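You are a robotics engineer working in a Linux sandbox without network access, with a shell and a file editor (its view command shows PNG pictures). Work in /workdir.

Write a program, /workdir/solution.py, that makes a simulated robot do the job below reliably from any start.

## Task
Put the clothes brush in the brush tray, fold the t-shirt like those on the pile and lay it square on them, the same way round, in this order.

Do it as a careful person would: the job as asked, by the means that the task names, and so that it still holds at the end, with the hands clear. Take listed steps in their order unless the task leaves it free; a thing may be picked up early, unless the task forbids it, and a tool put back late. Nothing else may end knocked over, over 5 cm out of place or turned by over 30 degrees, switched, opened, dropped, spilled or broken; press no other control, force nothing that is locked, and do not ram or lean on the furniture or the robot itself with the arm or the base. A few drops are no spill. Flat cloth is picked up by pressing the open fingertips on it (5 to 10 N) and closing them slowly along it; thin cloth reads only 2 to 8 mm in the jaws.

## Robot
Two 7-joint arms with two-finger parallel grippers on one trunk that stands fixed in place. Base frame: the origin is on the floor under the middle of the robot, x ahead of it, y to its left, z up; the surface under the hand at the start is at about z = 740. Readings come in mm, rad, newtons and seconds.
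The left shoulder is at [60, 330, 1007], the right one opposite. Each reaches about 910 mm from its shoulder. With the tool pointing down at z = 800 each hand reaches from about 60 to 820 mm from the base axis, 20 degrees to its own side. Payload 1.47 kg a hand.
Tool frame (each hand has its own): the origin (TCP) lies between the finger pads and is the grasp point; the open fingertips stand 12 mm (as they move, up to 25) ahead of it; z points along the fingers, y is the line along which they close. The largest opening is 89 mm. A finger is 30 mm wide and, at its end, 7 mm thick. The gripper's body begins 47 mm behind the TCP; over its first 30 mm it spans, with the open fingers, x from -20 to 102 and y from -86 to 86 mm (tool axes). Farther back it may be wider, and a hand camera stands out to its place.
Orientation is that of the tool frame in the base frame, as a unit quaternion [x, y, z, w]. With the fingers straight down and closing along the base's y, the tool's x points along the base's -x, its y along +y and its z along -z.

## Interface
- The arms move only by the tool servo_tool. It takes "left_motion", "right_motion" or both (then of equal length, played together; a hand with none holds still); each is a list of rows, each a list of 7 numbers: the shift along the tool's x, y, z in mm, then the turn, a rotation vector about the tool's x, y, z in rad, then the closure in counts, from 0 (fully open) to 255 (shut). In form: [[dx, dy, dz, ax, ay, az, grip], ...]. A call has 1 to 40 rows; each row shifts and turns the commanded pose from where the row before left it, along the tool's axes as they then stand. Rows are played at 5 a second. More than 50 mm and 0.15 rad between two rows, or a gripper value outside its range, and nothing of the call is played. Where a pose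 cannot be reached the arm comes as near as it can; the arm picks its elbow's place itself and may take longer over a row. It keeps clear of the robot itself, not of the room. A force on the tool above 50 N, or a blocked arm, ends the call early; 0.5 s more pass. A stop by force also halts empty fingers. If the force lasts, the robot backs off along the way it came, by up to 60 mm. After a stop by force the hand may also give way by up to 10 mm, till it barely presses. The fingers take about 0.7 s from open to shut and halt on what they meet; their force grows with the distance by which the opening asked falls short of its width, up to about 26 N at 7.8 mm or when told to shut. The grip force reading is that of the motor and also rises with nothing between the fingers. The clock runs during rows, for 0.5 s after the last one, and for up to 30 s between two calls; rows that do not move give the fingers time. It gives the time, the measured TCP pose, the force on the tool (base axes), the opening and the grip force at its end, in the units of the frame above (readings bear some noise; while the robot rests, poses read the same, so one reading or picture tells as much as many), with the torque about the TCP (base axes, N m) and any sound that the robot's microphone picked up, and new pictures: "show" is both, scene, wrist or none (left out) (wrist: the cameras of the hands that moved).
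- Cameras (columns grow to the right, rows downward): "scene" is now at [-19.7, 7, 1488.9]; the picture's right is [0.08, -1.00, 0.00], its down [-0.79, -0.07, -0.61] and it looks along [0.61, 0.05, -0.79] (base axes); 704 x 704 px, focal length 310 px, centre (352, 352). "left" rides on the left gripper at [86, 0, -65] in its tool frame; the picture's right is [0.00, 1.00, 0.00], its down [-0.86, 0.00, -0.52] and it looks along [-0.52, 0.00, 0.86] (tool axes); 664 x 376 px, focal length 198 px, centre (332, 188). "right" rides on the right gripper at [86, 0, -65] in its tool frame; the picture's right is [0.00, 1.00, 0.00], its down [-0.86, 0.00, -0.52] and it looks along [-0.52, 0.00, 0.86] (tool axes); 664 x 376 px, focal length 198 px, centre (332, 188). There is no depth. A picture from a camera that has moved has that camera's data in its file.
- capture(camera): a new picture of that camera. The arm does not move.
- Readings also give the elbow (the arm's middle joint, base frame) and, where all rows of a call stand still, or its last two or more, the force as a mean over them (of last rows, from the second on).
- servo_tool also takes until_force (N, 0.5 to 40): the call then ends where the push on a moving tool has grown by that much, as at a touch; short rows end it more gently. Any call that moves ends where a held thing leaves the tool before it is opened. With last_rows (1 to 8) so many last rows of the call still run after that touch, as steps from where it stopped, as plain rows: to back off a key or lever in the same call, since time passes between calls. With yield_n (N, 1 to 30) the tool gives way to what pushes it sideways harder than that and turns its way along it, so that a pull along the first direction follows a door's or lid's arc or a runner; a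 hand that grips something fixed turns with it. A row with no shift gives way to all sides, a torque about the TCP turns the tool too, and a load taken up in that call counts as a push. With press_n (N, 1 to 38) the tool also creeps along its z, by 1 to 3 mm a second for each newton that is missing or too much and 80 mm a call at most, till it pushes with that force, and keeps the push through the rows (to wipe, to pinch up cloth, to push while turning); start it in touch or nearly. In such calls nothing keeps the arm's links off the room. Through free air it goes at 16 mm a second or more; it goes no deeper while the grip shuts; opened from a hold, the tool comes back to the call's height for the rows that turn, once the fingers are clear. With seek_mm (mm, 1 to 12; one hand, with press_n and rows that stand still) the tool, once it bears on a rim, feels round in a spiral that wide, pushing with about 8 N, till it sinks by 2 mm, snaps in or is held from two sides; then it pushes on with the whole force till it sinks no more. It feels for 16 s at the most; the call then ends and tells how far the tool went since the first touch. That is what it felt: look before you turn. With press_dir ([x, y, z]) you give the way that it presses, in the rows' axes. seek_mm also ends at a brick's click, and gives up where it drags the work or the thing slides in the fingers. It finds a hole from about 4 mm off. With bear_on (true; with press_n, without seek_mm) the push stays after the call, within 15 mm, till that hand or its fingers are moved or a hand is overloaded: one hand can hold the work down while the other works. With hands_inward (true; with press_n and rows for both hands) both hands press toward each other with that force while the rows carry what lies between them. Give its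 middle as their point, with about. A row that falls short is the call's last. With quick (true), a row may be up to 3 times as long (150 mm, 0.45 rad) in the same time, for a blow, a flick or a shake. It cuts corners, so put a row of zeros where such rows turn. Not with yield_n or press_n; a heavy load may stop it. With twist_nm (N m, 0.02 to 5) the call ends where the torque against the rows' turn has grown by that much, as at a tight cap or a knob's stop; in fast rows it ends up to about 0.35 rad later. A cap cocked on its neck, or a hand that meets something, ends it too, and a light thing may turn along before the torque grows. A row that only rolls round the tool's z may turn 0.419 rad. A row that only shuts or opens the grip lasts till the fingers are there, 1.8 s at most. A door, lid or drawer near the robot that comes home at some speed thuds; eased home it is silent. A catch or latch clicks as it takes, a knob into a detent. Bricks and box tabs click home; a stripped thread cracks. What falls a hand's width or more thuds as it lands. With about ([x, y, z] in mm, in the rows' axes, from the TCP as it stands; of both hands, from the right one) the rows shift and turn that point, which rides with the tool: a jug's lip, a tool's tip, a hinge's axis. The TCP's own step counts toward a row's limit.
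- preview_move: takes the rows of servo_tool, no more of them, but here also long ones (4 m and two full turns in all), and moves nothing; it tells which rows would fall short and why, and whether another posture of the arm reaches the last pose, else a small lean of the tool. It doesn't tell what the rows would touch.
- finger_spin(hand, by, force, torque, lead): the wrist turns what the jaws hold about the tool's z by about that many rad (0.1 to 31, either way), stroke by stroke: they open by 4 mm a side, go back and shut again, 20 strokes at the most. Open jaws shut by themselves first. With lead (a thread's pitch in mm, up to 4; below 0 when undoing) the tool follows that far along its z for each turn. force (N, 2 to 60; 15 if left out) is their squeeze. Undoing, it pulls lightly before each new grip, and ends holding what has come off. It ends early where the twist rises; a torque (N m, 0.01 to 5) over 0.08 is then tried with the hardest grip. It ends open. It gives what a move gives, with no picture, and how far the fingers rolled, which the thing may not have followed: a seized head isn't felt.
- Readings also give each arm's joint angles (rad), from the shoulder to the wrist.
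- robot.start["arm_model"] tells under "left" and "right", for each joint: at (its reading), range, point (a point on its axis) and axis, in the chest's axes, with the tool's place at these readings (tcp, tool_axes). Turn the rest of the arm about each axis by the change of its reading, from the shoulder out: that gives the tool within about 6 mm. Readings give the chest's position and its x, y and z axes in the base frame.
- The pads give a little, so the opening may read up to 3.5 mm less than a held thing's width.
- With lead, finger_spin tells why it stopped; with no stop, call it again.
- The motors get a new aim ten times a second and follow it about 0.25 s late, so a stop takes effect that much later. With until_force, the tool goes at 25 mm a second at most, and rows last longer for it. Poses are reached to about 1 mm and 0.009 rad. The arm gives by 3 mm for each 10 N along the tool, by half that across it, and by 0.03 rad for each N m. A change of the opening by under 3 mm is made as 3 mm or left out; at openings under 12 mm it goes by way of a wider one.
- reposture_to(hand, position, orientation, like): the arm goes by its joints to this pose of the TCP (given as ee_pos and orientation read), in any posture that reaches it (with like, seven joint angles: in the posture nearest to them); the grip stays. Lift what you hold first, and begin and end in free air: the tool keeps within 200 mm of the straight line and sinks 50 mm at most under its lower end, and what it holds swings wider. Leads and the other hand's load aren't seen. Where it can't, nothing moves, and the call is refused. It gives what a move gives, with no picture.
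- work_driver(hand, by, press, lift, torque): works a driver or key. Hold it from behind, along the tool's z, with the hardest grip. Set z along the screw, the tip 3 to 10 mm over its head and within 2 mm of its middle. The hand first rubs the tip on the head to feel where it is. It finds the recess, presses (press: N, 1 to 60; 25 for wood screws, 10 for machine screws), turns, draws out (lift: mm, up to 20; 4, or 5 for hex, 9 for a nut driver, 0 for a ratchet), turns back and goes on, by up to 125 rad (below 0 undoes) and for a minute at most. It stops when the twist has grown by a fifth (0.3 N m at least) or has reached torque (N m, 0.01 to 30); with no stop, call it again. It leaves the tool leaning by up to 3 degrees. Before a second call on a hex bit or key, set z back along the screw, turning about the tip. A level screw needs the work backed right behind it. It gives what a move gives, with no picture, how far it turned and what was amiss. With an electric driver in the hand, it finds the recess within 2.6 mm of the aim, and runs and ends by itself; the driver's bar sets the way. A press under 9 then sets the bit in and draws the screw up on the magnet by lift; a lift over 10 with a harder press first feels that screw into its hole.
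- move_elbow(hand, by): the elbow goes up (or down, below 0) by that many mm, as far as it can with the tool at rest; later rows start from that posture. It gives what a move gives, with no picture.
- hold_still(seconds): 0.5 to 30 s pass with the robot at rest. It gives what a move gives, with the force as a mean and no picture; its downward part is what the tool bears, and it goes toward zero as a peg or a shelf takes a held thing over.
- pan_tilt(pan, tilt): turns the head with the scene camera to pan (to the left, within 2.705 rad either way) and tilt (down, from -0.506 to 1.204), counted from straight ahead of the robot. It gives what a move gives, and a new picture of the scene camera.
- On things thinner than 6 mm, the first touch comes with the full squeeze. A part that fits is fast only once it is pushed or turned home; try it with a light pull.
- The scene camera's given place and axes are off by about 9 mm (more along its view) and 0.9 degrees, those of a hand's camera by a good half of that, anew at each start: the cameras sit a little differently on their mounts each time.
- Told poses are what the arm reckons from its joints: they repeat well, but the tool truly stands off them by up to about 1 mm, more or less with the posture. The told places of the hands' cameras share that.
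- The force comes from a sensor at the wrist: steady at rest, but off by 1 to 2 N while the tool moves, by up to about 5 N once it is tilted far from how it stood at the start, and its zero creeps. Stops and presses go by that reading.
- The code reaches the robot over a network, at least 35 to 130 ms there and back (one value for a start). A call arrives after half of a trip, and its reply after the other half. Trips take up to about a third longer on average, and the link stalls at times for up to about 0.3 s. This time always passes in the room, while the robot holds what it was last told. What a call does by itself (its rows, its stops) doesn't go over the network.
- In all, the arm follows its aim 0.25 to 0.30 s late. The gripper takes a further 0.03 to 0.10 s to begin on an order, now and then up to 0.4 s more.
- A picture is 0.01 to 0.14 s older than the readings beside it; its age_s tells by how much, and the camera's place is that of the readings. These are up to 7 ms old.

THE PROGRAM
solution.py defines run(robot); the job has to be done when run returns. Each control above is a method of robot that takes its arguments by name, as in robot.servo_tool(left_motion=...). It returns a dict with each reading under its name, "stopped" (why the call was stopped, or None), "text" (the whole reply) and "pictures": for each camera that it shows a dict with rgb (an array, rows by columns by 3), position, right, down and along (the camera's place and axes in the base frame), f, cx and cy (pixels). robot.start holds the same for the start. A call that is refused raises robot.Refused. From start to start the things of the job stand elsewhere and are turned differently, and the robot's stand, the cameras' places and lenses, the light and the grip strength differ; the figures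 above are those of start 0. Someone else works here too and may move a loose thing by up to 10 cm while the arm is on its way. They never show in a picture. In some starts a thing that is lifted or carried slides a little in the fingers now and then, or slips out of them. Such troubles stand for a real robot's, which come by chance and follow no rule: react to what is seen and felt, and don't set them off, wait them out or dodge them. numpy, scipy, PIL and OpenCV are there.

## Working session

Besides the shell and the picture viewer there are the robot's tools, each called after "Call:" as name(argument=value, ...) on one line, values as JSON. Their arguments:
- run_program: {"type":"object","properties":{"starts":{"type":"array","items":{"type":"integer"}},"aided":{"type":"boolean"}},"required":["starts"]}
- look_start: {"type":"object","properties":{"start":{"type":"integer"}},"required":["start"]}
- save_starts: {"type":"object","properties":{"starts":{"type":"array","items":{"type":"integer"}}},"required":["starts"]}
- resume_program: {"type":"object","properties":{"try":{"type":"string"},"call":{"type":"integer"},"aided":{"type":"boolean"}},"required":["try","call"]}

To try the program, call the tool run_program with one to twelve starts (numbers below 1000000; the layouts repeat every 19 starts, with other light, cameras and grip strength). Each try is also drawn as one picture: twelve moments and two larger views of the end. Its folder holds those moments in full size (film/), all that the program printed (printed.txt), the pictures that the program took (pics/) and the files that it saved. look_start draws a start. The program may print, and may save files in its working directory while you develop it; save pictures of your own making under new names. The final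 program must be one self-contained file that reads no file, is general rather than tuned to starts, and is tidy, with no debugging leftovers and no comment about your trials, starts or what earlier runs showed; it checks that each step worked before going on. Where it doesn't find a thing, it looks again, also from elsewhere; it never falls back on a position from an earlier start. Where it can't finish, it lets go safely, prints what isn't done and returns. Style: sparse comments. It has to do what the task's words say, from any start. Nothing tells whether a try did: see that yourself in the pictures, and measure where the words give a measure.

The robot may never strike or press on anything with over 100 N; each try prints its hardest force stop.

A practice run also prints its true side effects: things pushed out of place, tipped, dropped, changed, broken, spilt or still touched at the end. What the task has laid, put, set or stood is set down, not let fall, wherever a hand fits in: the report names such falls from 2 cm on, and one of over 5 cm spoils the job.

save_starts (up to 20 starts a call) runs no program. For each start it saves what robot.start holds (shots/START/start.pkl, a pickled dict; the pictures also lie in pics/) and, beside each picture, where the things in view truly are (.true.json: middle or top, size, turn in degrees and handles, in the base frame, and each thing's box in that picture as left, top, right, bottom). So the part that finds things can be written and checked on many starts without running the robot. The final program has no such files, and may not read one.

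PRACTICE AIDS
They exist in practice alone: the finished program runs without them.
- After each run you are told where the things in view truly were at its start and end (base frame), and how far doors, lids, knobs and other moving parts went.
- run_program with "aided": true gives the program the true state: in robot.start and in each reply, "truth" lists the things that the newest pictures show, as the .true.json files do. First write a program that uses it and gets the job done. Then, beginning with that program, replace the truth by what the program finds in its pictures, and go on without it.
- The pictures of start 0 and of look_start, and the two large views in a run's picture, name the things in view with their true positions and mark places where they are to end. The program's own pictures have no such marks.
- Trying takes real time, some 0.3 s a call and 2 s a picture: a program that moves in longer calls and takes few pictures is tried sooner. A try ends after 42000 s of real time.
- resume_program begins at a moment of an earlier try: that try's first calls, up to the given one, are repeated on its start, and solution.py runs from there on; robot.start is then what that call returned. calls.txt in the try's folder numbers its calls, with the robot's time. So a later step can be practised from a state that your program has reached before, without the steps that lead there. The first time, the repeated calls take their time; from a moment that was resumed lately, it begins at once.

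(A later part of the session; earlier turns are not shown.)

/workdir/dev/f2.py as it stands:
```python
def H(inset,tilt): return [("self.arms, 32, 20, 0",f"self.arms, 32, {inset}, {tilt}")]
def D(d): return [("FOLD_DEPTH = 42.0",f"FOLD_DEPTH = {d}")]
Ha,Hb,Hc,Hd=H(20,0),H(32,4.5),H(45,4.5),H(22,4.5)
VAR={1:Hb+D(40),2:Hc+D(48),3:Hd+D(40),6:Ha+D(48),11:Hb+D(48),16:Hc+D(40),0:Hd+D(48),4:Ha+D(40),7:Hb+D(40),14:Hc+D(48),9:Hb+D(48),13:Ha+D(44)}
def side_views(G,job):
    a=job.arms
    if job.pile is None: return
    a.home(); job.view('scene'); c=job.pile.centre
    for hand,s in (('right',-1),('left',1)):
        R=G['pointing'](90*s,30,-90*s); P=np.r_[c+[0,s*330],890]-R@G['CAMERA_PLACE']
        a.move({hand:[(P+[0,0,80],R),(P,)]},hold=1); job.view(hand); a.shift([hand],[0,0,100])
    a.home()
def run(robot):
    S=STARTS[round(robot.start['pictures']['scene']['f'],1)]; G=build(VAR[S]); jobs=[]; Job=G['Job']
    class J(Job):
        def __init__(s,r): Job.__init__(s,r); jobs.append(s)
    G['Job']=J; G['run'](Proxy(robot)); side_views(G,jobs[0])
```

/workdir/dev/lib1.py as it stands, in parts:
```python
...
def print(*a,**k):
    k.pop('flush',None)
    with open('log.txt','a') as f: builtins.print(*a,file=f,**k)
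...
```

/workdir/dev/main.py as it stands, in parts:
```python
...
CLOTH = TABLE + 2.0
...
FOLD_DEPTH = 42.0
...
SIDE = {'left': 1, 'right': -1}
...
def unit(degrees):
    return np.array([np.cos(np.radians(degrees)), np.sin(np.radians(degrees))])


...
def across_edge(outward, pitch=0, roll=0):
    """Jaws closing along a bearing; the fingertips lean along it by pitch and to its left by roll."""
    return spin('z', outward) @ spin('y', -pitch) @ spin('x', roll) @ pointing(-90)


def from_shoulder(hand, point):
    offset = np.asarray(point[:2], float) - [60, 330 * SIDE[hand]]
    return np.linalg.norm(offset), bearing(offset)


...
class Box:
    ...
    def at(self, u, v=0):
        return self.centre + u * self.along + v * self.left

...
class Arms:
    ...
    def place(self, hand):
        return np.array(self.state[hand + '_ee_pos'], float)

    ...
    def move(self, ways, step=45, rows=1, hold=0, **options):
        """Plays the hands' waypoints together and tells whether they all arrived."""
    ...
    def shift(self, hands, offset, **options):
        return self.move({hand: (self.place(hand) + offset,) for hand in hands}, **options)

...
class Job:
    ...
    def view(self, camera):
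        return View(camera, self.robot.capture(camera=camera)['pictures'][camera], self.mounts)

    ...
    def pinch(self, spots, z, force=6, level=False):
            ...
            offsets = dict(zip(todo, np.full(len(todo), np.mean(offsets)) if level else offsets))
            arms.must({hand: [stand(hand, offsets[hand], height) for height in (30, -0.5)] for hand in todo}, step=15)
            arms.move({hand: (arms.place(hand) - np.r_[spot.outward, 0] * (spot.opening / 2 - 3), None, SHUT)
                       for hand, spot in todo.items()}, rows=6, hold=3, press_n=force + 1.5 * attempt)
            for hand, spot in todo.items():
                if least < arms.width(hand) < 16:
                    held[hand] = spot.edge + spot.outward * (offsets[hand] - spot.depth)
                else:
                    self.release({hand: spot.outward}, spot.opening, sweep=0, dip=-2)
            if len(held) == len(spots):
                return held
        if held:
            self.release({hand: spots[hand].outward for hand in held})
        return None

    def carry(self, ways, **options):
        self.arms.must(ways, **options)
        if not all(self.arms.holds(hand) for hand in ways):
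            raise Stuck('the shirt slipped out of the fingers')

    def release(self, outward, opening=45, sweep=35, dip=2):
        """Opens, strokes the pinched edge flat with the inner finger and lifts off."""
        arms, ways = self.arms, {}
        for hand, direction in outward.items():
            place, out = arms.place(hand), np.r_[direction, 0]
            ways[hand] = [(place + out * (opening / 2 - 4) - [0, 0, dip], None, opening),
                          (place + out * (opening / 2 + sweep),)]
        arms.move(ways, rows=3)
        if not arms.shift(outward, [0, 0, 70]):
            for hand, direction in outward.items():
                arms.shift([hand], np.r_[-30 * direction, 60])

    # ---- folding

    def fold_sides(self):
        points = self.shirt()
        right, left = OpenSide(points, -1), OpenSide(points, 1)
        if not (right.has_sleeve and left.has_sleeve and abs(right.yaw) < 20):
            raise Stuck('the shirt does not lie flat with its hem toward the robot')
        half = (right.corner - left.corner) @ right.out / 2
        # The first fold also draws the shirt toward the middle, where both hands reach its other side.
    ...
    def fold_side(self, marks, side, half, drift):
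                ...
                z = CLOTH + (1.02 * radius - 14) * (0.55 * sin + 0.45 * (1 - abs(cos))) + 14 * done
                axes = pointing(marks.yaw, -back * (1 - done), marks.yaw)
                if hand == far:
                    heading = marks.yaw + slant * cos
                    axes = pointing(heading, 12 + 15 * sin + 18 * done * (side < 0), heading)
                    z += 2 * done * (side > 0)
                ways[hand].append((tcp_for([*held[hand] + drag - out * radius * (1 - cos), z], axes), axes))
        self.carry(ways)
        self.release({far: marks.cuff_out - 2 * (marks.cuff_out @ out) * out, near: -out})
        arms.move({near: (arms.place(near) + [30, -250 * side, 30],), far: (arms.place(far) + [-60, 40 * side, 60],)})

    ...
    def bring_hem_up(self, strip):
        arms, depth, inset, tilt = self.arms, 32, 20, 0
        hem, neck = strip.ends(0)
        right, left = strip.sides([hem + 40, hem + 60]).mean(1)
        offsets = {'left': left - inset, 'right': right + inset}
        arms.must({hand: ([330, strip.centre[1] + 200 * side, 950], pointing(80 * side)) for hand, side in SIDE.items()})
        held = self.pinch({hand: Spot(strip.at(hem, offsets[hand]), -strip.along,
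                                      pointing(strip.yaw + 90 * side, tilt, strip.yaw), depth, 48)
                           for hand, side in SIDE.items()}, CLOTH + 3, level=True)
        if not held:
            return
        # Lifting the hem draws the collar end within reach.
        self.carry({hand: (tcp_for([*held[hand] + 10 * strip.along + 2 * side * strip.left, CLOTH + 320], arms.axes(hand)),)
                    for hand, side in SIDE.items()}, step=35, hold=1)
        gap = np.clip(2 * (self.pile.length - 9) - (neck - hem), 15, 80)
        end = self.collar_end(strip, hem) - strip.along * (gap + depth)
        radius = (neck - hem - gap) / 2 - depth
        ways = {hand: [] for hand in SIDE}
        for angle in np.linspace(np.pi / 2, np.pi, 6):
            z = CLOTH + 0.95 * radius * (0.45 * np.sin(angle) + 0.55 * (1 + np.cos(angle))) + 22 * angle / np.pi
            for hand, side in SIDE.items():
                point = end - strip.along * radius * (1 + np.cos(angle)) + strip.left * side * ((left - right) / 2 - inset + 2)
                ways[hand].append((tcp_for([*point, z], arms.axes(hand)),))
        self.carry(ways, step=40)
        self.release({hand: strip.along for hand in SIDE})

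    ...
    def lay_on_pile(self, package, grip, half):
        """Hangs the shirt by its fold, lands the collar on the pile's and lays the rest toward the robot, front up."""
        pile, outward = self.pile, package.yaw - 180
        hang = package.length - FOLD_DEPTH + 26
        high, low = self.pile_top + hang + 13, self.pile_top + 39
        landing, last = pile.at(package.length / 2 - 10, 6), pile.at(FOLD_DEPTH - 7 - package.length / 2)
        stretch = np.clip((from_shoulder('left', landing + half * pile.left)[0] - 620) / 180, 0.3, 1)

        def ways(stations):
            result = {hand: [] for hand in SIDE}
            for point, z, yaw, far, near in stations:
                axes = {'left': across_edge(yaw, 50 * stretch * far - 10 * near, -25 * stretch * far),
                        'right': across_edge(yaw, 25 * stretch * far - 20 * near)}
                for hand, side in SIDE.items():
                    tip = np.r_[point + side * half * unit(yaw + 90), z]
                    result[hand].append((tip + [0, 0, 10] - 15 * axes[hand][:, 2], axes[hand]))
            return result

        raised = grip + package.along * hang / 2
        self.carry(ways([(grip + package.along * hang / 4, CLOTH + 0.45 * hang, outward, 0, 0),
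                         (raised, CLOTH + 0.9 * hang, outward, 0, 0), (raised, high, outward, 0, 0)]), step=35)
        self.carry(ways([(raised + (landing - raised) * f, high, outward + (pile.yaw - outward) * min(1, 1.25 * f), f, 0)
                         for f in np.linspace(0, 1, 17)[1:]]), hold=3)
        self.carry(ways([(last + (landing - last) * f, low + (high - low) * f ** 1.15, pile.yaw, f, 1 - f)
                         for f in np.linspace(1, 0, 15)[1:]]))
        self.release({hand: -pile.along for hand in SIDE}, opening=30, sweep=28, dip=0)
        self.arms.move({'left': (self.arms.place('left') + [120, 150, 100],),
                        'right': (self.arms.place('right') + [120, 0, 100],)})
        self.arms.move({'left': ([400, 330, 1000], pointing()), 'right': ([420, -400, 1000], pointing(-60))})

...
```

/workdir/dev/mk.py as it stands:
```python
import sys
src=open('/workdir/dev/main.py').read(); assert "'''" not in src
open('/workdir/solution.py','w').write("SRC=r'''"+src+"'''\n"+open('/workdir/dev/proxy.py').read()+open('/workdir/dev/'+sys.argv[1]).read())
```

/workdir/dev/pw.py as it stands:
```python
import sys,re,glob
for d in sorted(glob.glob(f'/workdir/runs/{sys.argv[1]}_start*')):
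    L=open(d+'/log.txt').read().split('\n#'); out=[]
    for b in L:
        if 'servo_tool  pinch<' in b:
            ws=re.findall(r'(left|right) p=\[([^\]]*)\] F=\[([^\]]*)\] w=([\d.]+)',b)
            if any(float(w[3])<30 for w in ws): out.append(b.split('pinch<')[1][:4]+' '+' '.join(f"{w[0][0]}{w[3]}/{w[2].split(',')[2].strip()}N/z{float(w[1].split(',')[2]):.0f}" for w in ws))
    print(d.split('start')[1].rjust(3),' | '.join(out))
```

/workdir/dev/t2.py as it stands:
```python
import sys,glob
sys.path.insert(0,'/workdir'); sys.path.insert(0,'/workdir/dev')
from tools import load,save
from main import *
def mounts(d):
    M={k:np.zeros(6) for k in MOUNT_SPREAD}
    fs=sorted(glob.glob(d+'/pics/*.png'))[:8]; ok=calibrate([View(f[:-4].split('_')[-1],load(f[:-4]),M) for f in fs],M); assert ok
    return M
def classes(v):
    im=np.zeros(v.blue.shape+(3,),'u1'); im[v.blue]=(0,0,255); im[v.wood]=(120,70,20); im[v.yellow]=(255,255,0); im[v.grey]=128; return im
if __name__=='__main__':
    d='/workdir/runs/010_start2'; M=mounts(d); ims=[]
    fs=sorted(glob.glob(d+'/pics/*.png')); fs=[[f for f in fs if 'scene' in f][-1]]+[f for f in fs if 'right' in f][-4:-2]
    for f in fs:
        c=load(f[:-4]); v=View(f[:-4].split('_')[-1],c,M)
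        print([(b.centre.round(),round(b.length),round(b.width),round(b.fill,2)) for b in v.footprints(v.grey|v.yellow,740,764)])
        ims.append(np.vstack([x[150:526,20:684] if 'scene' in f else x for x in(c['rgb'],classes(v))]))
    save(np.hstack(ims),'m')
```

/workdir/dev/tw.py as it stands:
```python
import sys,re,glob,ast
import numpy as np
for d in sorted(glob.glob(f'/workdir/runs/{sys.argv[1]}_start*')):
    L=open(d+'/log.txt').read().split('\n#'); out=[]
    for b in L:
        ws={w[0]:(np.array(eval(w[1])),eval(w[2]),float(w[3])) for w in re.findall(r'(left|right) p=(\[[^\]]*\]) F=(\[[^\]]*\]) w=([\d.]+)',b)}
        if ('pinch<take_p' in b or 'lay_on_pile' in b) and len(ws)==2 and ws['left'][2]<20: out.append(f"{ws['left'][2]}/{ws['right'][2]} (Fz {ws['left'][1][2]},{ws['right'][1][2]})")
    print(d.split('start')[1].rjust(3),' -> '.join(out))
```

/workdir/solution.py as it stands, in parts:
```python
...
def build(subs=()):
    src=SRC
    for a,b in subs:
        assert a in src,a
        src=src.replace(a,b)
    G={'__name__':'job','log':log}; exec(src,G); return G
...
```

View /workdir/view/m.png

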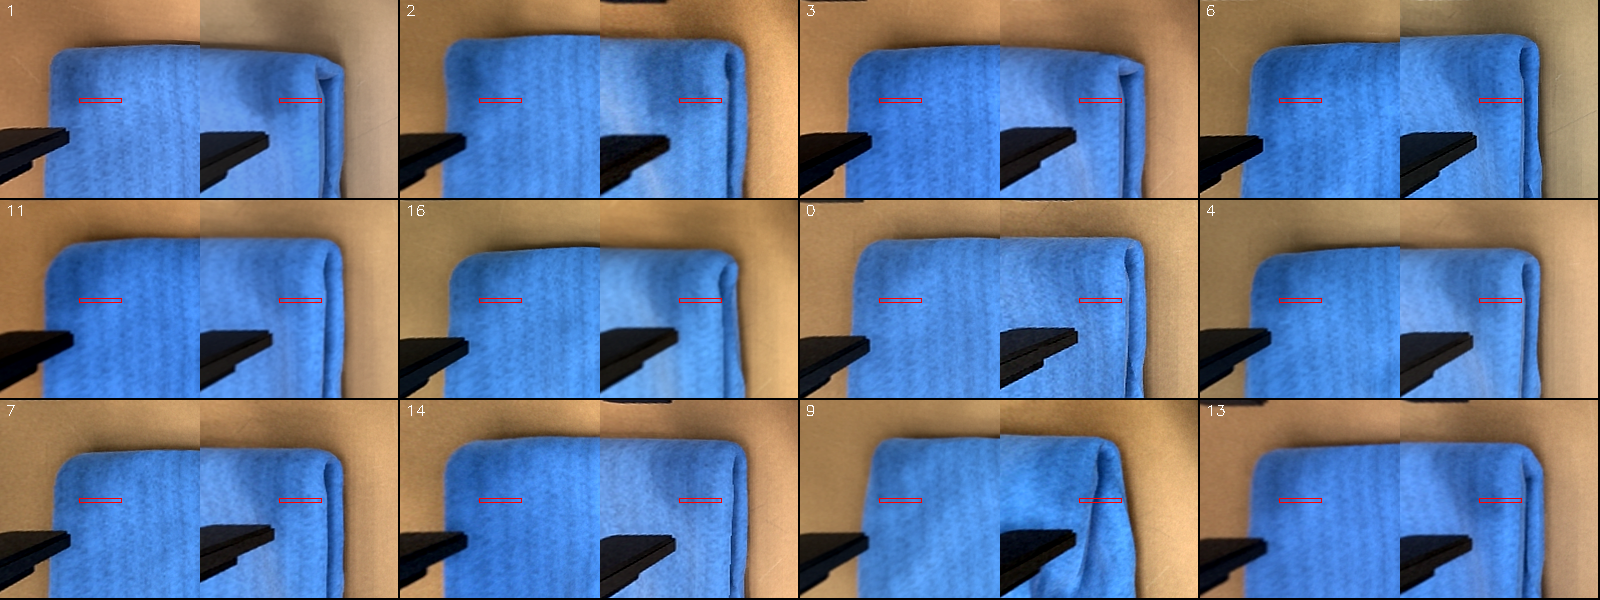

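```bash
cd /workdir/dev; cp main.py main013.py; python - <<'EOF'
s=open('main.py').read()
def sub(a,b):
    global s
    assert s.count(a)==1,(s.count(a),a)
    s=s.replace(a,b)
a=s.index("    def release(self"); b=s.index("    # ---- folding")
s=s[:a]+'''    def release(self, strokes, opening=45, dip=2):
        """Opens, strokes (direction, length) the pinched edge flat with one finger, backs off it and lifts."""
        arms, ways = self.arms, {}
        for hand, (direction, length) in strokes.items():
            out = np.r_[direction, 0]
            start = arms.place(hand) + out * (opening / 2 - 4)
            ways[hand] = [(start - [0, 0, dip], None, opening), (start + out * (length + 4),),
                          (start + out * max(0, length - 8) + [0, 0, 18],)]
        arms.move(ways, rows=3)
        if not arms.shift(strokes, [0, 0, 60]):
            for hand, (direction, _) in strokes.items():
                arms.shift([hand], np.r_[-30 * direction, 50])

'''+s[b:]
sub("self.release({hand: spot.outward}, spot.opening, sweep=0, dip=-2)","self.release({hand: (spot.outward, -4)}, spot.opening, dip=-2)")
sub("self.release({hand: spots[hand].outward for hand in held})","self.release({hand: (spots[hand].outward, 0) for hand in held})")
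sub("self.release({far: marks.cuff_out - 2 * (marks.cuff_out @ out) * out, near: -out})","self.release({far: (marks.cuff_out - 2 * (marks.cuff_out @ out) * out, 57), near: (-out, 35)})")
sub("self.release({hand: strip.along for hand in SIDE})","self.release({hand: (strip.along, 40) for hand in SIDE})")
sub("self.release({hand: -pile.along for hand in SIDE}, opening=30, sweep=28, dip=0)","self.release({hand: (-pile.along, 30) for hand in SIDE}, opening=30, dip=0)")
sub("self.arms, 32, 20, 0","self.arms, 32, 35, 4.7")
sub("FOLD_DEPTH = 42.0","FOLD_DEPTH = 45.0")
a=s.index("        landing, last ="); b=s.index("        self.release({hand: (-pile.along")
s=s[:a]+'''        landing, last = pile.at(package.length / 2 - 10), pile.at(FOLD_DEPTH - 5 - package.length / 2)
        stretch = np.clip((from_shoulder('left', landing + half * pile.left)[0] - 620) / 180, 0.3, 1)
        lead = 12

        def ways(stations):
            result = {hand: [] for hand in SIDE}
            for point, z, yaw, far, near in stations:
                axes = {'left': across_edge(yaw, 50 * stretch * far - 10 * near, -25 * stretch * far),
                        'right': across_edge(yaw, 25 * stretch * far - 20 * near)}
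                for hand, side in SIDE.items():
                    tip = np.r_[point + side * half * unit(yaw + 90), z] + side * lead / 2 * np.r_[-near * pile.along, far]
                    result[hand].append((tip + [0, 0, 10] - 15 * axes[hand][:, 2], axes[hand]))
            return result

        raised = grip + package.along * hang / 2
        self.carry(ways([(grip + package.along * hang / 4, CLOTH + 0.45 * hang, outward, 0, 0),
                         (raised, CLOTH + 0.9 * hang, outward, 0, 0), (raised, high, outward, 0, 0)]), step=35)
        self.carry(ways([(raised + (landing - raised) * f, high, outward + (pile.yaw - outward) * f, f, 0)
                         for f in (1 - np.cos(np.linspace(0, np.pi, 25)[1:])) / 2]), hold=3)
        self.carry(ways([(last + (landing - last) * f, low + (high - low) * f ** 1.15, pile.yaw, f, 1 - f)
                         for f in np.linspace(1, 0, 15)[1:]]))
'''+s[b:]
open('main.py','w').write(s)
EOF
cat > f3.py <<'EOF'
def I(i): return [("package.width / 2 - 28",f"package.width / 2 - {i}")]
def C(c): return [("(40, 50, 65, 80)",f"({c}, 65, 80)")]
def Ld(l): return [("lead = 12",f"lead = {l}")]
PIC=[("outward, 0, 0)]), step=35)","outward, 0, 0)]), step=35); self.view('scene')"),("/ 2]), hold=3)","/ 2]), hold=3); self.view('scene'); self.view('left'); self.view('right')"),
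("""for f in np.linspace(1, 0, 15)[1:]]))""","""for f in np.linspace(1, 0, 15)[1:7]])); self.view('scene')
        self.carry(ways([(last + (landing - last) * f, low + (high - low) * f ** 1.15, pile.yaw, f, 1 - f) for f in np.linspace(1, 0, 15)[7:]])); self.view('scene')""")]
VAR={1:I(28)+C(62),2:I(40),3:I(40)+C(62),6:I(40),17:I(28)+C(62),16:I(28),0:I(28),4:I(40)+C(62),7:I(40),14:I(28),9:I(40)+C(62),13:I(28)+C(62)}
EOF
sed -n '/^def side_views/,$p' f2.py | sed 's/build(VAR\[S\])/build(VAR[S]+PIC)/' >> f3.py; python mk.py f3.py; cd ..; python -c "
import solution as s
for k,v in s.VAR.items(): G=s.build(v+s.PIC)
print('ok')"; sed -n '/def lay_on_pile/,/def check_pile/p' dev/main.py; cat dev/kin.py | head -60
```

```text
ok
    def lay_on_pile(self, package, grip, half):
        """Hangs the shirt by its fold, lands the collar on the pile's and lays the rest toward the robot, front up."""
        pile, outward = self.pile, package.yaw - 180
        hang = package.length - FOLD_DEPTH + 26
        high, low = self.pile_top + hang + 13, self.pile_top + 39
        landing, last = pile.at(package.length / 2 - 10), pile.at(FOLD_DEPTH - 5 - package.length / 2)
        stretch = np.clip((from_shoulder('left', landing + half * pile.left)[0] - 620) / 180, 0.3, 1)
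        lead = 12

        def ways(stations):
            result = {hand: [] for hand in SIDE}
            for point, z, yaw, far, near in stations:
                axes = {'left': across_edge(yaw, 50 * stretch * far - 10 * near, -25 * stretch * far),
                        'right': across_edge(yaw, 25 * stretch * far - 20 * near)}
                for hand, side in SIDE.items():
                    tip = np.r_[point + side * half * unit(yaw + 90), z] + side * lead / 2 * np.r_[-near * pile.along, far]
                    result[hand].append((tip + [0, 0, 10] - 15 * axes[hand][:, 2], axes[hand]))
            return result

        raised = grip + package.along * hang / 2
        self.carry(ways([(grip + package.along * hang / 4, CLOTH + 0.45 * hang, outward, 0, 0),
                         (raised, CLOTH + 0.9 * hang, outward, 0, 0), (raised, high, outward, 0, 0)]), step=35)
        self.carry(ways([(raised + (landing - raised) * f, high, outward + (pile.yaw - outward) * f, f, 0)
                         for f in (1 - np.cos(np.linspace(0, np.pi, 25)[1:])) / 2]), hold=3)
        self.carry(ways([(last + (landing - last) * f, low + (high - low) * f ** 1.15, pile.yaw, f, 1 - f)
                         for f in np.linspace(1, 0, 15)[1:]]))
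        self.release({hand: (-pile.along, 30) for hand in SIDE}, opening=30, dip=0)
        self.arms.move({'left': (self.arms.place('left') + [120, 150, 100],),
                        'right': (self.arms.place('right') + [120, 0, 100],)})
        self.arms.move({'left': ([400, 330, 1000], pointing()), 'right': ([420, -400, 1000], pointing(-60))})

    def check_pile(self):
import numpy as np, pickle
from scipy.spatial.transform import Rotation as Rot
D=pickle.load(open('/workdir/shots/0/start.pkl','rb'))
class Arm:
    def __init__(s,hand):
        m=D['arm_model'][hand]; s.q0=np.array(m['at']); s.rng=np.array(m['range'])
        s.pt=np.array(m['point'])+[0,0,1007]; s.ax=np.array(m['axis']); s.ax/=np.linalg.norm(s.ax,axis=1)[:,None]
        s.tcp=np.array(m['tcp'])+[0,0,1007]; s.R0=np.array(m['tool_axes']).T
    def fk(s,q):
        R=np.eye(3); t=np.zeros(3); P=[];A=[]
        for i in range(7):
            p=R@s.pt[i]+t; a=R@s.ax[i]; P.append(p);A.append(a)
            Q=Rot.from_rotvec(a*(q[i]-s.q0[i])).as_matrix()
            R=Q@R; t=Q@(t-p)+p
        return R@s.tcp+t,R@s.R0,np.array(P),np.array(A)
    def ik(s,p,R,q=None,it=100):
        q=s.q0.copy() if q is None else q.copy()
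        for _ in range(it):
            pp,RR,P,A=s.fk(q)
            e=np.r_[(p-pp)/300,Rot.from_matrix(R@RR.T).as_rotvec()]
            if np.abs(e).max()<1e-3: break
            J=np.r_[np.cross(A,pp-P).T/300,A.T]
            dq=J.T@np.linalg.solve(J@J.T+2e-3*np.eye(6),e)
            q=np.clip(q+dq*min(1,.3/np.abs(dq).max()),s.rng[:,0]+.03,s.rng[:,1]-.03)
        return q,np.linalg.norm(e[:3])*300+np.linalg.norm(e[3:])*300
ARM={h:Arm(h) for h in('left','right')}
DOWN=np.diag([1.,-1,-1])
def pose(yaw=0,lean=0,toward=0):
    t=np.radians(toward)
    return Rot.from_rotvec(np.radians(lean)*np.array([np.sin(t),-np.cos(t),0])).as_matrix()@Rot.from_euler('z',yaw,degrees=True).as_matrix()@DOWN
```

Call:
run_program(starts=[1,2,3,6,17,16,0,4,7,14,9,13], aided=true)

```text
start 1: the program ran to its end; ended at 320 s after 167 calls; force stops 0; side effects: none; picture: runs/014_start1/film.png
truly, at the start (base frame, mm): clothes brush middle [485.0, 525.0, 756.0], turned 12.0 degrees; brush tray top [700.0, -373.0, 744.0], turned -84.0 degrees; blue t-shirt middle [565.0, 120.0, 742.0], its own corners (two of the hem, then the upper outer ends) [[198.0, -129.0, 742.0], [198.0, 369.0, 742.0], [748.0, 482.0, 741.0], [747.0, -242.0, 741.0]], the middle of its top edge [878.0, 120.0, 742.0], 100% lying open; folded blue t-shirt middle [390.0, -369.0, 769.0], turned -89.0 degrees; folded blue t-shirt middle [396.0, -365.0, 749.0], turned -92.0 degrees; brush tray middle [700.0, -373.0, 752.0], turned -84.0 degrees
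truly, at the end (base frame, mm): clothes brush middle [704.0, -371.0, 760.0], turned -84.0 degrees; brush tray top [700.0, -373.0, 744.0], turned -84.0 degrees; blue t-shirt middle [379.0, -373.0, 793.0], its own corners (two of the hem, then the upper outer ends) [[505.0, -235.0, 784.0], [481.0, -496.0, 798.0], [457.0, -366.0, 785.0], [484.0, -375.0, 784.0]], the middle of its top edge [572.0, -386.0, 782.0], 32% lying open; folded blue t-shirt middle [390.0, -369.0, 769.0], turned -89.0 degrees; folded blue t-shirt middle [396.0, -365.0, 749.0], turned -92.0 degrees; brush tray middle [700.0, -373.0, 752.0], turned -84.0 degrees
Edges beyond those of the pile (collar, fold, left, right): 17, 4, 17, 18 mm
Done: the brush is in the tray and the folded shirt lies on the pile.

start 2: the program ran to its end; ended at 345 s after 167 calls; force stops 0; side effects: none; picture: runs/014_start2/film.png
truly, at the start (base frame, mm): clothes brush middle [437.0, 474.0, 756.0], turned 0.0 degrees; brush tray top [742.0, -330.0, 744.0], turned -100.0 degrees; blue t-shirt middle [565.0, 170.0, 742.0], its own corners (two of the hem, then the upper outer ends) [[198.0, -79.0, 742.0], [198.0, 419.0, 742.0], [748.0, 532.0, 741.0], [747.0, -192.0, 741.0]], the middle of its top edge [878.0, 170.0, 742.0], 100% lying open; folded blue t-shirt middle [393.0, -332.0, 769.0], turned -87.0 degrees; folded blue t-shirt middle [397.0, -325.0, 749.0], turned -90.0 degrees
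truly, at the end (base frame, mm): clothes brush middle [744.0, -329.0, 760.0], turned -100.0 degrees; brush tray top [742.0, -330.0, 744.0], turned -100.0 degrees; blue t-shirt middle [371.0, -334.0, 794.0], its own corners (two of the hem, then the upper outer ends) [[481.0, -260.0, 792.0], [496.0, -406.0, 790.0], [434.0, -294.0, 788.0], [471.0, -341.0, 803.0]], the middle of its top edge [568.0, -330.0, 781.0], 30% lying open; folded blue t-shirt middle [393.0, -332.0, 769.0], turned -87.0 degrees; folded blue t-shirt middle [397.0, -325.0, 749.0], turned -90.0 degrees; brush tray middle [742.0, -330.0, 752.0], turned -100.0 degrees
Edges beyond those of the pile (collar, fold, left, right): 8, 13, -1, 4 mm
Done: the brush is in the tray and the folded shirt lies on the pile.

start 3: the program ran to its end; ended at 365 s after 183 calls; force stops 0; side effects: none; picture: runs/014_start3/film.png
truly, at the start (base frame, mm): clothes brush middle [351.0, 616.0, 756.0], turned 147.0 degrees; brush tray top [742.0, -282.0, 744.0], turned -53.0 degrees; blue t-shirt middle [565.0, 220.0, 742.0], its own corners (two of the hem, then the upper outer ends) [[198.0, -29.0, 742.0], [198.0, 469.0, 742.0], [748.0, 582.0, 741.0], [747.0, -142.0, 741.0]], the middle of its top edge [878.0, 220.0, 742.0], 100% lying open; folded blue t-shirt middle [391.0, -272.0, 769.0], turned -89.0 degrees; folded blue t-shirt middle [397.0, -268.0, 749.0], turned -91.0 degrees
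truly, at the end (base frame, mm): clothes brush middle [744.0, -283.0, 760.0], turned 127.0 degrees; brush tray top [742.0, -282.0, 744.0], turned -53.0 degrees; blue t-shirt middle [368.0, -267.0, 793.0], its own corners (two of the hem, then the upper outer ends) [[490.0, -165.0, 782.0], [492.0, -360.0, 785.0], [459.0, -271.0, 788.0], [471.0, -256.0, 793.0]], the middle of its top edge [559.0, -255.0, 781.0], 30% lying open; folded blue t-shirt middle [391.0, -272.0, 769.0], turned -89.0 degrees; folded blue t-shirt middle [397.0, -268.0, 749.0], turned -91.0 degrees; brush tray middle [742.0, -282.0, 752.0], turned -53.0 degrees
Edges beyond those of the pile (collar, fold, left, right): -6, 15, 21, 4 mm
Done: the brush is in the tray and the folded shirt lies on the pile.

start 6: the program ran to its end; ended at 336 s after 167 calls; force stops 0; side effects: none; picture: runs/014_start6/film.png
truly, at the start (base frame, mm): clothes brush middle [326.0, 409.0, 756.0], turned 1.0 degrees; brush tray top [760.0, -391.0, 744.0], turned -64.0 degrees; blue t-shirt middle [565.0, 120.0, 742.0], its own corners (two of the hem, then the upper outer ends) [[198.0, -129.0, 742.0], [198.0, 369.0, 742.0], [748.0, 482.0, 741.0], [747.0, -242.0, 741.0]], the middle of its top edge [878.0, 120.0, 742.0], 100% lying open; folded blue t-shirt middle [391.0, -375.0, 769.0], turned -89.0 degrees; folded blue t-shirt middle [397.0, -370.0, 749.0], turned -91.0 degrees
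truly, at the end (base frame, mm): clothes brush middle [762.0, -390.0, 760.0], turned -64.0 degrees; brush tray top [760.0, -391.0, 744.0], turned -64.0 degrees; blue t-shirt middle [376.0, -375.0, 793.0], its own corners (two of the hem, then the upper outer ends) [[487.0, -271.0, 785.0], [487.0, -481.0, 792.0], [468.0, -365.0, 784.0], [485.0, -375.0, 807.0]], the middle of its top edge [568.0, -382.0, 781.0], 31% lying open; folded blue t-shirt middle [391.0, -375.0, 769.0], turned -89.0 degrees; folded blue t-shirt middle [397.0, -370.0, 749.0], turned -91.0 degrees; brush tray middle [760.0, -391.0, 752.0], turned -64.0 degrees
Edges beyond those of the pile (collar, fold, left, right): 8, 10, 10, 10 mm
Done: the brush is in the tray and the folded shirt lies on the pile.

start 17: the program ran to its end; ended at 346 s after 167 calls; force stops 0; side effects: none; picture: runs/014_start17/film.png
truly, at the start (base frame, mm): clothes brush middle [458.0, 537.0, 756.0], turned 20.0 degrees; brush tray top [685.0, -402.0, 744.0], turned -81.0 degrees; blue t-shirt middle [565.0, 170.0, 742.0], its own corners (two of the hem, then the upper outer ends) [[198.0, -79.0, 742.0], [198.0, 419.0, 742.0], [748.0, 532.0, 741.0], [747.0, -192.0, 741.0]], the middle of its top edge [878.0, 170.0, 742.0], 100% lying open; folded blue t-shirt middle [391.0, -322.0, 769.0], turned -89.0 degrees; folded blue t-shirt middle [397.0, -318.0, 749.0], turned -91.0 degrees
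truly, at the end (base frame, mm): clothes brush middle [688.0, -402.0, 760.0], turned -83.0 degrees; brush tray top [685.0, -402.0, 744.0], turned -81.0 degrees; blue t-shirt middle [373.0, -325.0, 794.0], its own corners (two of the hem, then the upper outer ends) [[495.0, -253.0, 786.0], [493.0, -434.0, 787.0], [465.0, -313.0, 785.0], [476.0, -330.0, 793.0]], the middle of its top edge [563.0, -324.0, 781.0], 30% lying open; folded blue t-shirt middle [391.0, -322.0, 769.0], turned -89.0 degrees; folded blue t-shirt middle [397.0, -318.0, 749.0], turned -91.0 degrees; brush tray middle [685.0, -402.0, 752.0], turned -81.0 degrees
Edges beyond those of the pile (collar, fold, left, right): 4, 11, 3, 7 mm
Done: the brush is in the tray and the folded shirt lies on the pile.

start 16: the program ran to its end; ended at 344 s after 167 calls; force stops 0; side effects: none; picture: runs/014_start16/film.png
truly, at the start (base frame, mm): clothes brush middle [539.0, 575.0, 756.0], turned 21.0 degrees; brush tray top [721.0, -397.0, 744.0], turned -83.0 degrees; blue t-shirt middle [565.0, 170.0, 742.0], its own corners (two of the hem, then the upper outer ends) [[198.0, -79.0, 742.0], [198.0, 419.0, 742.0], [748.0, 532.0, 741.0], [747.0, -192.0, 741.0]], the middle of its top edge [878.0, 170.0, 742.0], 100% lying open; folded blue t-shirt middle [391.0, -322.0, 769.0], turned -89.0 degrees; folded blue t-shirt middle [397.0, -318.0, 749.0], turned -91.0 degrees
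truly, at the end (base frame, mm): clothes brush middle [724.0, -399.0, 760.0], turned -83.0 degrees; brush tray top [721.0, -397.0, 744.0], turned -83.0 degrees; blue t-shirt middle [371.0, -325.0, 794.0], its own corners (two of the hem, then the upper outer ends) [[484.0, -230.0, 783.0], [497.0, -404.0, 791.0], [448.0, -298.0, 794.0], [474.0, -353.0, 811.0]], the middle of its top edge [560.0, -336.0, 781.0], 30% lying open; folded blue t-shirt middle [391.0, -322.0, 769.0], turned -89.0 degrees; folded blue t-shirt middle [397.0, -318.0, 749.0], turned -91.0 degrees; brush tray middle [721.0, -397.0, 752.0], turned -83.0 degrees
Edges beyond those of the pile (collar, fold, left, right): 7, 12, 2, 8 mm
Done: the brush is in the tray and the folded shirt lies on the pile.

start 0: the program ran to its end; ended at 362 s after 185 calls; force stops 0; side effects: none; picture: runs/014_start0/film.png
truly, at the start (base frame, mm): clothes brush middle [340.0, 405.0, 756.0], turned -20.0 degrees; brush tray top [703.0, -500.0, 744.0], turned -79.0 degrees; blue t-shirt middle [565.0, 70.0, 742.0], its own corners (two of the hem, then the upper outer ends) [[198.0, -179.0, 742.0], [198.0, 319.0, 742.0], [748.0, 432.0, 741.0], [747.0, -292.0, 741.0]], the middle of its top edge [878.0, 70.0, 742.0], 100% lying open; folded blue t-shirt middle [391.0, -422.0, 769.0], turned -89.0 degrees; folded blue t-shirt middle [397.0, -418.0, 749.0], turned -91.0 degrees
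truly, at the end (base frame, mm): clothes brush middle [706.0, -499.0, 760.0], turned -80.0 degrees; brush tray top [703.0, -500.0, 744.0], turned -79.0 degrees; blue t-shirt middle [379.0, -425.0, 793.0], its own corners (two of the hem, then the upper outer ends) [[501.0, -294.0, 785.0], [470.0, -528.0, 797.0], [475.0, -441.0, 785.0], [487.0, -406.0, 793.0]], the middle of its top edge [575.0, -426.0, 781.0], 31% lying open; folded blue t-shirt middle [391.0, -422.0, 769.0], turned -89.0 degrees; folded blue t-shirt middle [397.0, -418.0, 749.0], turned -91.0 degrees; brush tray middle [703.0, -500.0, 752.0], turned -79.0 degrees
Edges beyond those of the pile (collar, fold, left, right): 10, 3, 12, 14 mm
Done: the brush is in the tray and the folded shirt lies on the pile.

start 4: the program ran to its end; ended at 336 s after 167 calls; force stops 0; side effects: none; picture: runs/014_start4/film.png
truly, at the start (base frame, mm): clothes brush middle [405.0, 485.0, 756.0], turned 151.0 degrees; brush tray top [740.0, -472.0, 744.0], turned -86.0 degrees; blue t-shirt middle [565.0, 70.0, 742.0], its own corners (two of the hem, then the upper outer ends) [[198.0, -179.0, 742.0], [198.0, 319.0, 742.0], [748.0, 432.0, 741.0], [747.0, -292.0, 741.0]], the middle of its top edge [878.0, 70.0, 742.0], 100% lying open; folded blue t-shirt middle [389.0, -421.0, 769.0], turned -90.0 degrees; folded blue t-shirt middle [394.0, -418.0, 749.0], turned -93.0 degrees
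truly, at the end (base frame, mm): clothes brush middle [742.0, -471.0, 760.0], turned 95.0 degrees; brush tray top [740.0, -472.0, 744.0], turned -86.0 degrees; blue t-shirt middle [366.0, -424.0, 793.0], its own corners (two of the hem, then the upper outer ends) [[486.0, -368.0, 793.0], [481.0, -505.0, 782.0], [460.0, -387.0, 793.0], [462.0, -419.0, 809.0]], the middle of its top edge [557.0, -429.0, 781.0], 30% lying open; folded blue t-shirt middle [389.0, -421.0, 769.0], turned -90.0 degrees; folded blue t-shirt middle [394.0, -418.0, 749.0], turned -93.0 degrees; brush tray middle [740.0, -472.0, 752.0], turned -86.0 degrees
Edges beyond those of the pile (collar, fold, left, right): 4, 11, 0, 7 mm
Done: the brush is in the tray and the folded shirt lies on the pile.

start 7: the program ran to its end; ended at 335 s after 167 calls; force stops 0; side effects: none; picture: runs/014_start7/film.png
truly, at the start (base frame, mm): clothes brush middle [429.0, 494.0, 756.0], turned 49.0 degrees; brush tray top [687.0, -448.0, 744.0], turned -90.0 degrees; blue t-shirt middle [565.0, 70.0, 742.0], its own corners (two of the hem, then the upper outer ends) [[198.0, -179.0, 742.0], [198.0, 319.0, 742.0], [748.0, 432.0, 741.0], [747.0, -292.0, 741.0]], the middle of its top edge [878.0, 70.0, 742.0], 100% lying open; folded blue t-shirt middle [391.0, -422.0, 769.0], turned -89.0 degrees; folded blue t-shirt middle [397.0, -418.0, 749.0], turned -91.0 degrees
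truly, at the end (base frame, mm): clothes brush middle [688.0, -448.0, 760.0], turned -90.0 degrees; brush tray top [687.0, -448.0, 744.0], turned -90.0 degrees; blue t-shirt middle [373.0, -424.0, 795.0], its own corners (two of the hem, then the upper outer ends) [[496.0, -320.0, 790.0], [484.0, -510.0, 792.0], [447.0, -424.0, 799.0], [470.0, -438.0, 796.0]], the middle of its top edge [571.0, -436.0, 781.0], 30% lying open; folded blue t-shirt middle [391.0, -422.0, 769.0], turned -89.0 degrees; folded blue t-shirt middle [397.0, -418.0, 749.0], turned -91.0 degrees; brush tray middle [687.0, -448.0, 752.0], turned -90.0 degrees
Edges beyond those of the pile (collar, fold, left, right): 13, 8, 12, 4 mm
Done: the brush is in the tray and the folded shirt lies on the pile.

start 14: the program ran to its end; ended at 328 s after 168 calls; force stops 0; side effects: none; picture: runs/014_start14/film.png
truly, at the start (base frame, mm): clothes brush middle [353.0, 587.0, 756.0], turned 2.0 degrees; brush tray top [742.0, -323.0, 744.0], turned -114.0 degrees; blue t-shirt middle [565.0, 220.0, 742.0], its own corners (two of the hem, then the upper outer ends) [[198.0, -29.0, 742.0], [198.0, 469.0, 742.0], [748.0, 582.0, 741.0], [747.0, -142.0, 741.0]], the middle of its top edge [878.0, 220.0, 742.0], 100% lying open; folded blue t-shirt middle [388.0, -267.0, 769.0], turned -89.0 degrees; folded blue t-shirt middle [393.0, -264.0, 749.0], turned -92.0 degrees
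truly, at the end (base frame, mm): clothes brush middle [744.0, -323.0, 760.0], turned -114.0 degrees; brush tray top [742.0, -323.0, 744.0], turned -114.0 degrees; blue t-shirt middle [375.0, -267.0, 793.0], its own corners (two of the hem, then the upper outer ends) [[501.0, -117.0, 785.0], [495.0, -369.0, 788.0], [464.0, -273.0, 788.0], [488.0, -256.0, 786.0]], the middle of its top edge [568.0, -280.0, 780.0], 32% lying open; folded blue t-shirt middle [388.0, -267.0, 769.0], turned -89.0 degrees; folded blue t-shirt middle [393.0, -264.0, 749.0], turned -92.0 degrees; brush tray middle [742.0, -323.0, 752.0], turned -114.0 degrees
Edges beyond those of the pile (collar, fold, left, right): 10, 5, 23, 10 mm
Done: the brush is in the tray and the folded shirt lies on the pile.

start 9: the program ran to its end; ended at 329 s after 167 calls; force stops 0; side effects: none; picture: runs/014_start9/film.png
truly, at the start (base frame, mm): clothes brush middle [416.0, 485.0, 756.0], turned 19.0 degrees; brush tray top [732.0, -372.0, 744.0], turned -111.0 degrees; blue t-shirt middle [565.0, 170.0, 742.0], its own corners (two of the hem, then the upper outer ends) [[198.0, -79.0, 742.0], [198.0, 419.0, 742.0], [748.0, 532.0, 741.0], [747.0, -192.0, 741.0]], the middle of its top edge [878.0, 170.0, 742.0], 100% lying open; folded blue t-shirt middle [391.0, -322.0, 769.0], turned -89.0 degrees; folded blue t-shirt middle [397.0, -318.0, 749.0], turned -91.0 degrees
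truly, at the end (base frame, mm): clothes brush middle [735.0, -372.0, 760.0], turned -111.0 degrees; brush tray top [732.0, -372.0, 744.0], turned -111.0 degrees; blue t-shirt middle [369.0, -326.0, 795.0], its own corners (two of the hem, then the upper outer ends) [[483.0, -248.0, 781.0], [493.0, -421.0, 784.0], [454.0, -333.0, 787.0], [461.0, -325.0, 801.0]], the middle of its top edge [563.0, -313.0, 781.0], 30% lying open; folded blue t-shirt middle [391.0, -322.0, 769.0], turned -89.0 degrees; folded blue t-shirt middle [397.0, -318.0, 749.0], turned -91.0 degrees; brush tray middle [732.0, -372.0, 752.0], turned -111.0 degrees
Edges beyond those of the pile (collar, fold, left, right): 5, 15, 0, 9 mm
Done: the brush is in the tray and the folded shirt lies on the pile.

start 13: the program ran to its end; ended at 324 s after 167 calls; force stops 0; side effects: none; picture: runs/014_start13/film.png
truly, at the start (base frame, mm): clothes brush middle [338.0, 502.0, 756.0], turned 176.0 degrees; brush tray top [708.0, -484.0, 744.0], turned -84.0 degrees; blue t-shirt middle [565.0, 70.0, 742.0], its own corners (two of the hem, then the upper outer ends) [[198.0, -179.0, 742.0], [198.0, 319.0, 742.0], [748.0, 432.0, 741.0], [747.0, -292.0, 741.0]], the middle of its top edge [878.0, 70.0, 742.0], 100% lying open; folded blue t-shirt middle [391.0, -422.0, 769.0], turned -89.0 degrees; folded blue t-shirt middle [397.0, -418.0, 749.0], turned -91.0 degrees
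truly, at the end (base frame, mm): clothes brush middle [707.0, -483.0, 760.0], turned 96.0 degrees; brush tray top [708.0, -484.0, 744.0], turned -84.0 degrees; blue t-shirt middle [377.0, -419.0, 794.0], its own corners (two of the hem, then the upper outer ends) [[490.0, -334.0, 791.0], [507.0, -529.0, 791.0], [474.0, -432.0, 790.0], [483.0, -407.0, 795.0]], the middle of its top edge [569.0, -412.0, 781.0], 31% lying open; folded blue t-shirt middle [391.0, -422.0, 769.0], turned -89.0 degrees; folded blue t-shirt middle [397.0, -418.0, 749.0], turned -91.0 degrees; brush tray middle [708.0, -484.0, 752.0], turned -84.0 degrees
Edges beyond those of the pile (collar, fold, left, right): 8, 11, 11, 5 mm
Done: the brush is in the tray and the folded shirt lies on the pile.
```

```bash
cd /workdir/dev; python pw.py 014; python tw.py 014; python hem.py 014; z=797 python final.py 014 1 2 3 6 17 16 0 4 7 14 9 13
```

```text
  0 fold l4.3/5.4N/z768 r4.3/5.6N/z771 | fold l4.0/5.5N/z770 r4.0/5.4N/z770 | brin l4.9/6.1N/z769 r3.6/6.2N/z768 | take l6.8/7.6N/z775 r7.6/7.7N/z774
  1 fold l4.3/7.1N/z767 r4.0/6.2N/z770 | fold l3.1/5.7N/z770 r4.0/6.0N/z769 | brin l7.2/5.3N/z768 r3.6/6.0N/z768 | take l6.8/7.2N/z775 r7.2/7.8N/z774
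 13 fold l4.4/7.5N/z767 r3.6/4.9N/z769 | fold l3.6/5.8N/z769 r4.1/5.9N/z768 | brin l6.8/5.5N/z769 r4.1/6.2N/z768 | take l7.7/7.7N/z774 r7.1/7.0N/z774
 14 fold l4.4/7.5N/z767 r3.7/6.6N/z768 | fold l4.1/6.7N/z769 r4.1/5.3N/z768 | brin l7.5/5.5N/z768 r4.4/5.9N/z768 | take l6.1/7.4N/z773 r8.2/6.7N/z773
 16 fold l4.4/6.7N/z767 r4.0/5.7N/z769 | fold l4.0/5.2N/z770 r4.0/5.8N/z768 | brin l7.2/5.5N/z769 r3.6/5.8N/z768 | take l8.0/6.3N/z774 r7.6/7.8N/z773
 17 fold l4.5/6.6N/z767 r3.8/6.1N/z769 | fold l3.8/6.8N/z769 r3.8/6.4N/z769 | brin l7.7/5.3N/z768 r3.5/5.0N/z768 | take l7.7/6.9N/z775 r8.3/6.7N/z774
  2 fold l4.3/6.5N/z767 r3.1/6.8N/z769 | fold l4.1/6.4N/z768 r4.1/6.2N/z768 | brin l4.1/5.4N/z768 r7.2/6.0N/z768 | take l7.2/7.7N/z773 r7.9/7.1N/z773
  3 fold l4.3/5.2N/z767 r4.0/7.1N/z769 | fold l4.0/5.5N/z769 r4.8/6.5N/z769 | brin l3.1/5.4N/z769 r6.0/8.6N/z768 | take l7.6/6.8N/z774 r7.6/7.3N/z774
  4 fold l4.3/5.5N/z767 r4.1/6.3N/z769 | fold l4.1/6.8N/z768 r4.1/6.6N/z768 | brin l6.5/4.9N/z768 r5.9/6.6N/z768 | take l8.4/6.8N/z774 r8.4/6.3N/z774
  6 fold l4.4/6.1N/z767 r3.6/6.2N/z769 | fold l4.4/5.8N/z770 r4.0/6.3N/z769 | brin l6.4/5.8N/z768 r4.4/5.9N/z768 | take l7.6/6.8N/z774 r8.0/6.2N/z774
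  7 fold l4.4/6.6N/z767 r3.7/5.4N/z770 | fold l3.7/6.3N/z769 r4.1/5.8N/z769 | brin l6.8/5.3N/z768 r4.4/6.6N/z768 | take l7.1/7.2N/z774 r8.5/7.3N/z773
  9 fold l4.4/6.9N/z767 r4.1/6.3N/z769 | fold l4.1/6.8N/z769 r4.1/6.0N/z769 | brin l3.2/5.4N/z768 r4.1/4.9N/z768 | take l7.7/7.9N/z774 r7.1/6.6N/z774
  0 6.8/7.6 (Fz 7.6,7.7) -> 5.9/7.2 (Fz 0.2,-0.9) -> 4.9/6.8 (Fz -0.9,-1.1) -> 4.9/6.8 (Fz -1.0,-0.7) -> 4.3/6.8 (Fz 0.9,0.1)
  1 6.8/7.2 (Fz 7.2,7.8) -> 6.5/6.8 (Fz -0.8,-1.1) -> 5.5/6.8 (Fz 0.5,-1.2) -> 5.2/6.8 (Fz 0.3,-0.6) -> 5.2/6.8 (Fz -0.5,0.5)
 13 7.7/7.1 (Fz 7.7,7.0) -> 7.1/6.8 (Fz -0.7,-0.6) -> 6.8/6.8 (Fz -0.8,-0.5) -> 6.8/6.8 (Fz -0.2,-0.4) -> 6.8/6.8 (Fz 0.7,0.4)
 14 6.1/8.2 (Fz 7.4,6.7) -> 5.4/7.5 (Fz -1.6,-0.5) -> 5.1/7.5 (Fz -1.5,0.1) -> 5.1/7.1 (Fz -0.7,0.4) -> 5.1/7.1 (Fz 0.5,0.5)
 16 8.0/7.6 (Fz 6.3,7.8) -> 7.6/7.6 (Fz -0.9,-1.2) -> 7.2/7.2 (Fz -0.1,-1.1) -> 7.2/7.2 (Fz 0.4,-0.9) -> 7.2/7.2 (Fz 0.9,-0.5)
 17 7.7/8.3 (Fz 6.9,6.7) -> 7.7/7.7 (Fz -0.6,-0.5) -> 7.0/7.7 (Fz -0.4,-0.3) -> 7.0/7.0 (Fz -0.1,0.1) -> 6.7/7.0 (Fz 0.2,-0.1)
  2 7.2/7.9 (Fz 7.7,7.1) -> 6.7/7.7 (Fz -0.8,-0.9) -> 6.5/7.2 (Fz -0.6,-0.5) -> 6.5/7.2 (Fz 0.1,-0.3) -> 6.5/7.2 (Fz 0.0,0.0)
  3 7.6/7.6 (Fz 6.8,7.3) -> 7.2/7.2 (Fz -0.6,-0.9) -> 6.8/7.2 (Fz -0.5,-0.2) -> 6.8/7.2 (Fz -0.6,-0.3) -> 6.8/7.2 (Fz 0.7,-0.6)
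  4 8.4/8.4 (Fz 6.8,6.3) -> 7.6/8.4 (Fz -0.4,-0.8) -> 7.3/8.1 (Fz -0.8,0.1) -> 7.3/8.1 (Fz 0.0,-0.4) -> 6.8/8.1 (Fz 0.4,-0.6)
  6 7.6/8.0 (Fz 6.8,6.2) -> 7.2/7.2 (Fz -0.8,-1.3) -> 7.2/7.2 (Fz -0.4,-0.8) -> 7.2/7.2 (Fz -0.1,-0.9) -> 7.2/7.2 (Fz 0.2,0.0)
  7 7.1/8.5 (Fz 7.2,7.3) -> 7.1/8.2 (Fz -1.0,-0.6) -> 6.5/7.5 (Fz -1.0,-0.3) -> 6.5/7.5 (Fz -0.2,0.0) -> 6.1/7.5 (Fz 0.1,0.5)
  9 7.7/7.1 (Fz 7.9,6.6) -> 7.7/6.8 (Fz -1.1,-1.3) -> 7.1/6.8 (Fz -1.2,-0.5) -> 7.1/6.8 (Fz -0.3,-0.1) -> 7.1/6.8 (Fz 0.7,0.1)
  0 hemx [194. 194.] R inset 36 flap 94 w 3.6 | L inset 38 flap 105 w 4.9 x 224.1 y -66.5,129.6 | after [674.0, -24.0] [673.0, 80.0] flop R 14 L 19 end y (-73.9, 126.4) neck [707.0, 31.0]
  1 hemx [192. 194.] R inset 37 flap 98 w 3.6 | L inset 36 flap 105 w 7.2 x 221.3 y -69.1,128.5 | after [683.0, -13.0] [686.0, 69.0] flop R 3 L 11 end y (-68.5, 132.0) neck [710.0, 22.0]
 13 hemx [193. 194.] R inset 38 flap 98 w 4.1 | L inset 35 flap 104 w 6.8 x 223.5 y -66.3,131.6 | after [670.0, -22.0] [674.0, 65.0] flop R 16 L 2 end y (-76.0, 129.6) neck [707.0, 30.0]
 14 hemx [193. 195.] R inset 35 flap 94 w 4.4 | L inset 34 flap 105 w 7.5 x 223.1 y -33.7,166.1 | after [673.0, 16.0] [675.0, 100.0] flop R 10 L 4 end y (-40.8, 167.8) neck [706.0, 61.0]
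 16 hemx [192. 194.] R inset 35 flap 98 w 3.6 | L inset 37 flap 105 w 7.2 x 222.8 y -69.7,130.2 | after [673.0, -27.0] [672.0, 54.0] flop R 19 L -7 end y (-84.9, 121.5) neck [706.0, 27.0]
 17 hemx [194. 194.] R inset 35 flap 96 w 3.5 | L inset 38 flap 106 w 7.7 x 223.6 y -70.0,128.0 | after [675.0, -21.0] [681.0, 72.0] flop R 6 L 18 end y (-76.9, 128.1) neck [713.0, 24.0]
  2 hemx [194. 195.] R inset 38 flap 100 w 7.2 | L inset 36 flap 105 w 4.1 x 222.8 y -71.5,128.0 | after [671.0, -23.0] [666.0, 80.0] flop R 16 L 19 end y (-84.9, 122.3) neck [704.0, 23.0]
  3 hemx [193. 194.] R inset 36 flap 93 w 6.0 | L inset 37 flap 105 w 3.1 x 223.1 y -36.6,162.2 | after [673.0, -1.0] [670.0, 108.0] flop R 18 L 17 end y (-55.0, 150.8) neck [706.0, 58.0]
  4 hemx [193. 195.] R inset 37 flap 97 w 5.9 | L inset 33 flap 103 w 6.5 x 222.7 y -64.0,128.4 | after [682.0, -10.0] [682.0, 64.0] flop R 8 L 4 end y (-68.9, 126.4) neck [705.0, 35.0]
  6 hemx [193. 193.] R inset 36 flap 98 w 4.4 | L inset 39 flap 105 w 6.4 x 221.5 y -73.4,125.1 | after [672.0, -21.0] [660.0, 101.0] flop R 9 L 43 end y (-79.9, 124.8) neck [705.0, 30.0]
  7 hemx [194. 195.] R inset 35 flap 94 w 4.4 | L inset 35 flap 105 w 6.8 x 223.1 y -64.7,130.8 | after [674.0, -17.0] [677.0, 60.0] flop R 15 L -5 end y (-71.8, 130.8) neck [708.0, 34.0]
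  9 hemx [192. 193.] R inset 35 flap 96 w 4.1 | L inset 37 flap 103 w 3.2 x 221.2 y -69.6,129.6 | after [671.0, -18.0] [668.0, 79.0] flop R 6 L 18 end y (-76.7, 131.8) neck [706.0, 30.0]
```

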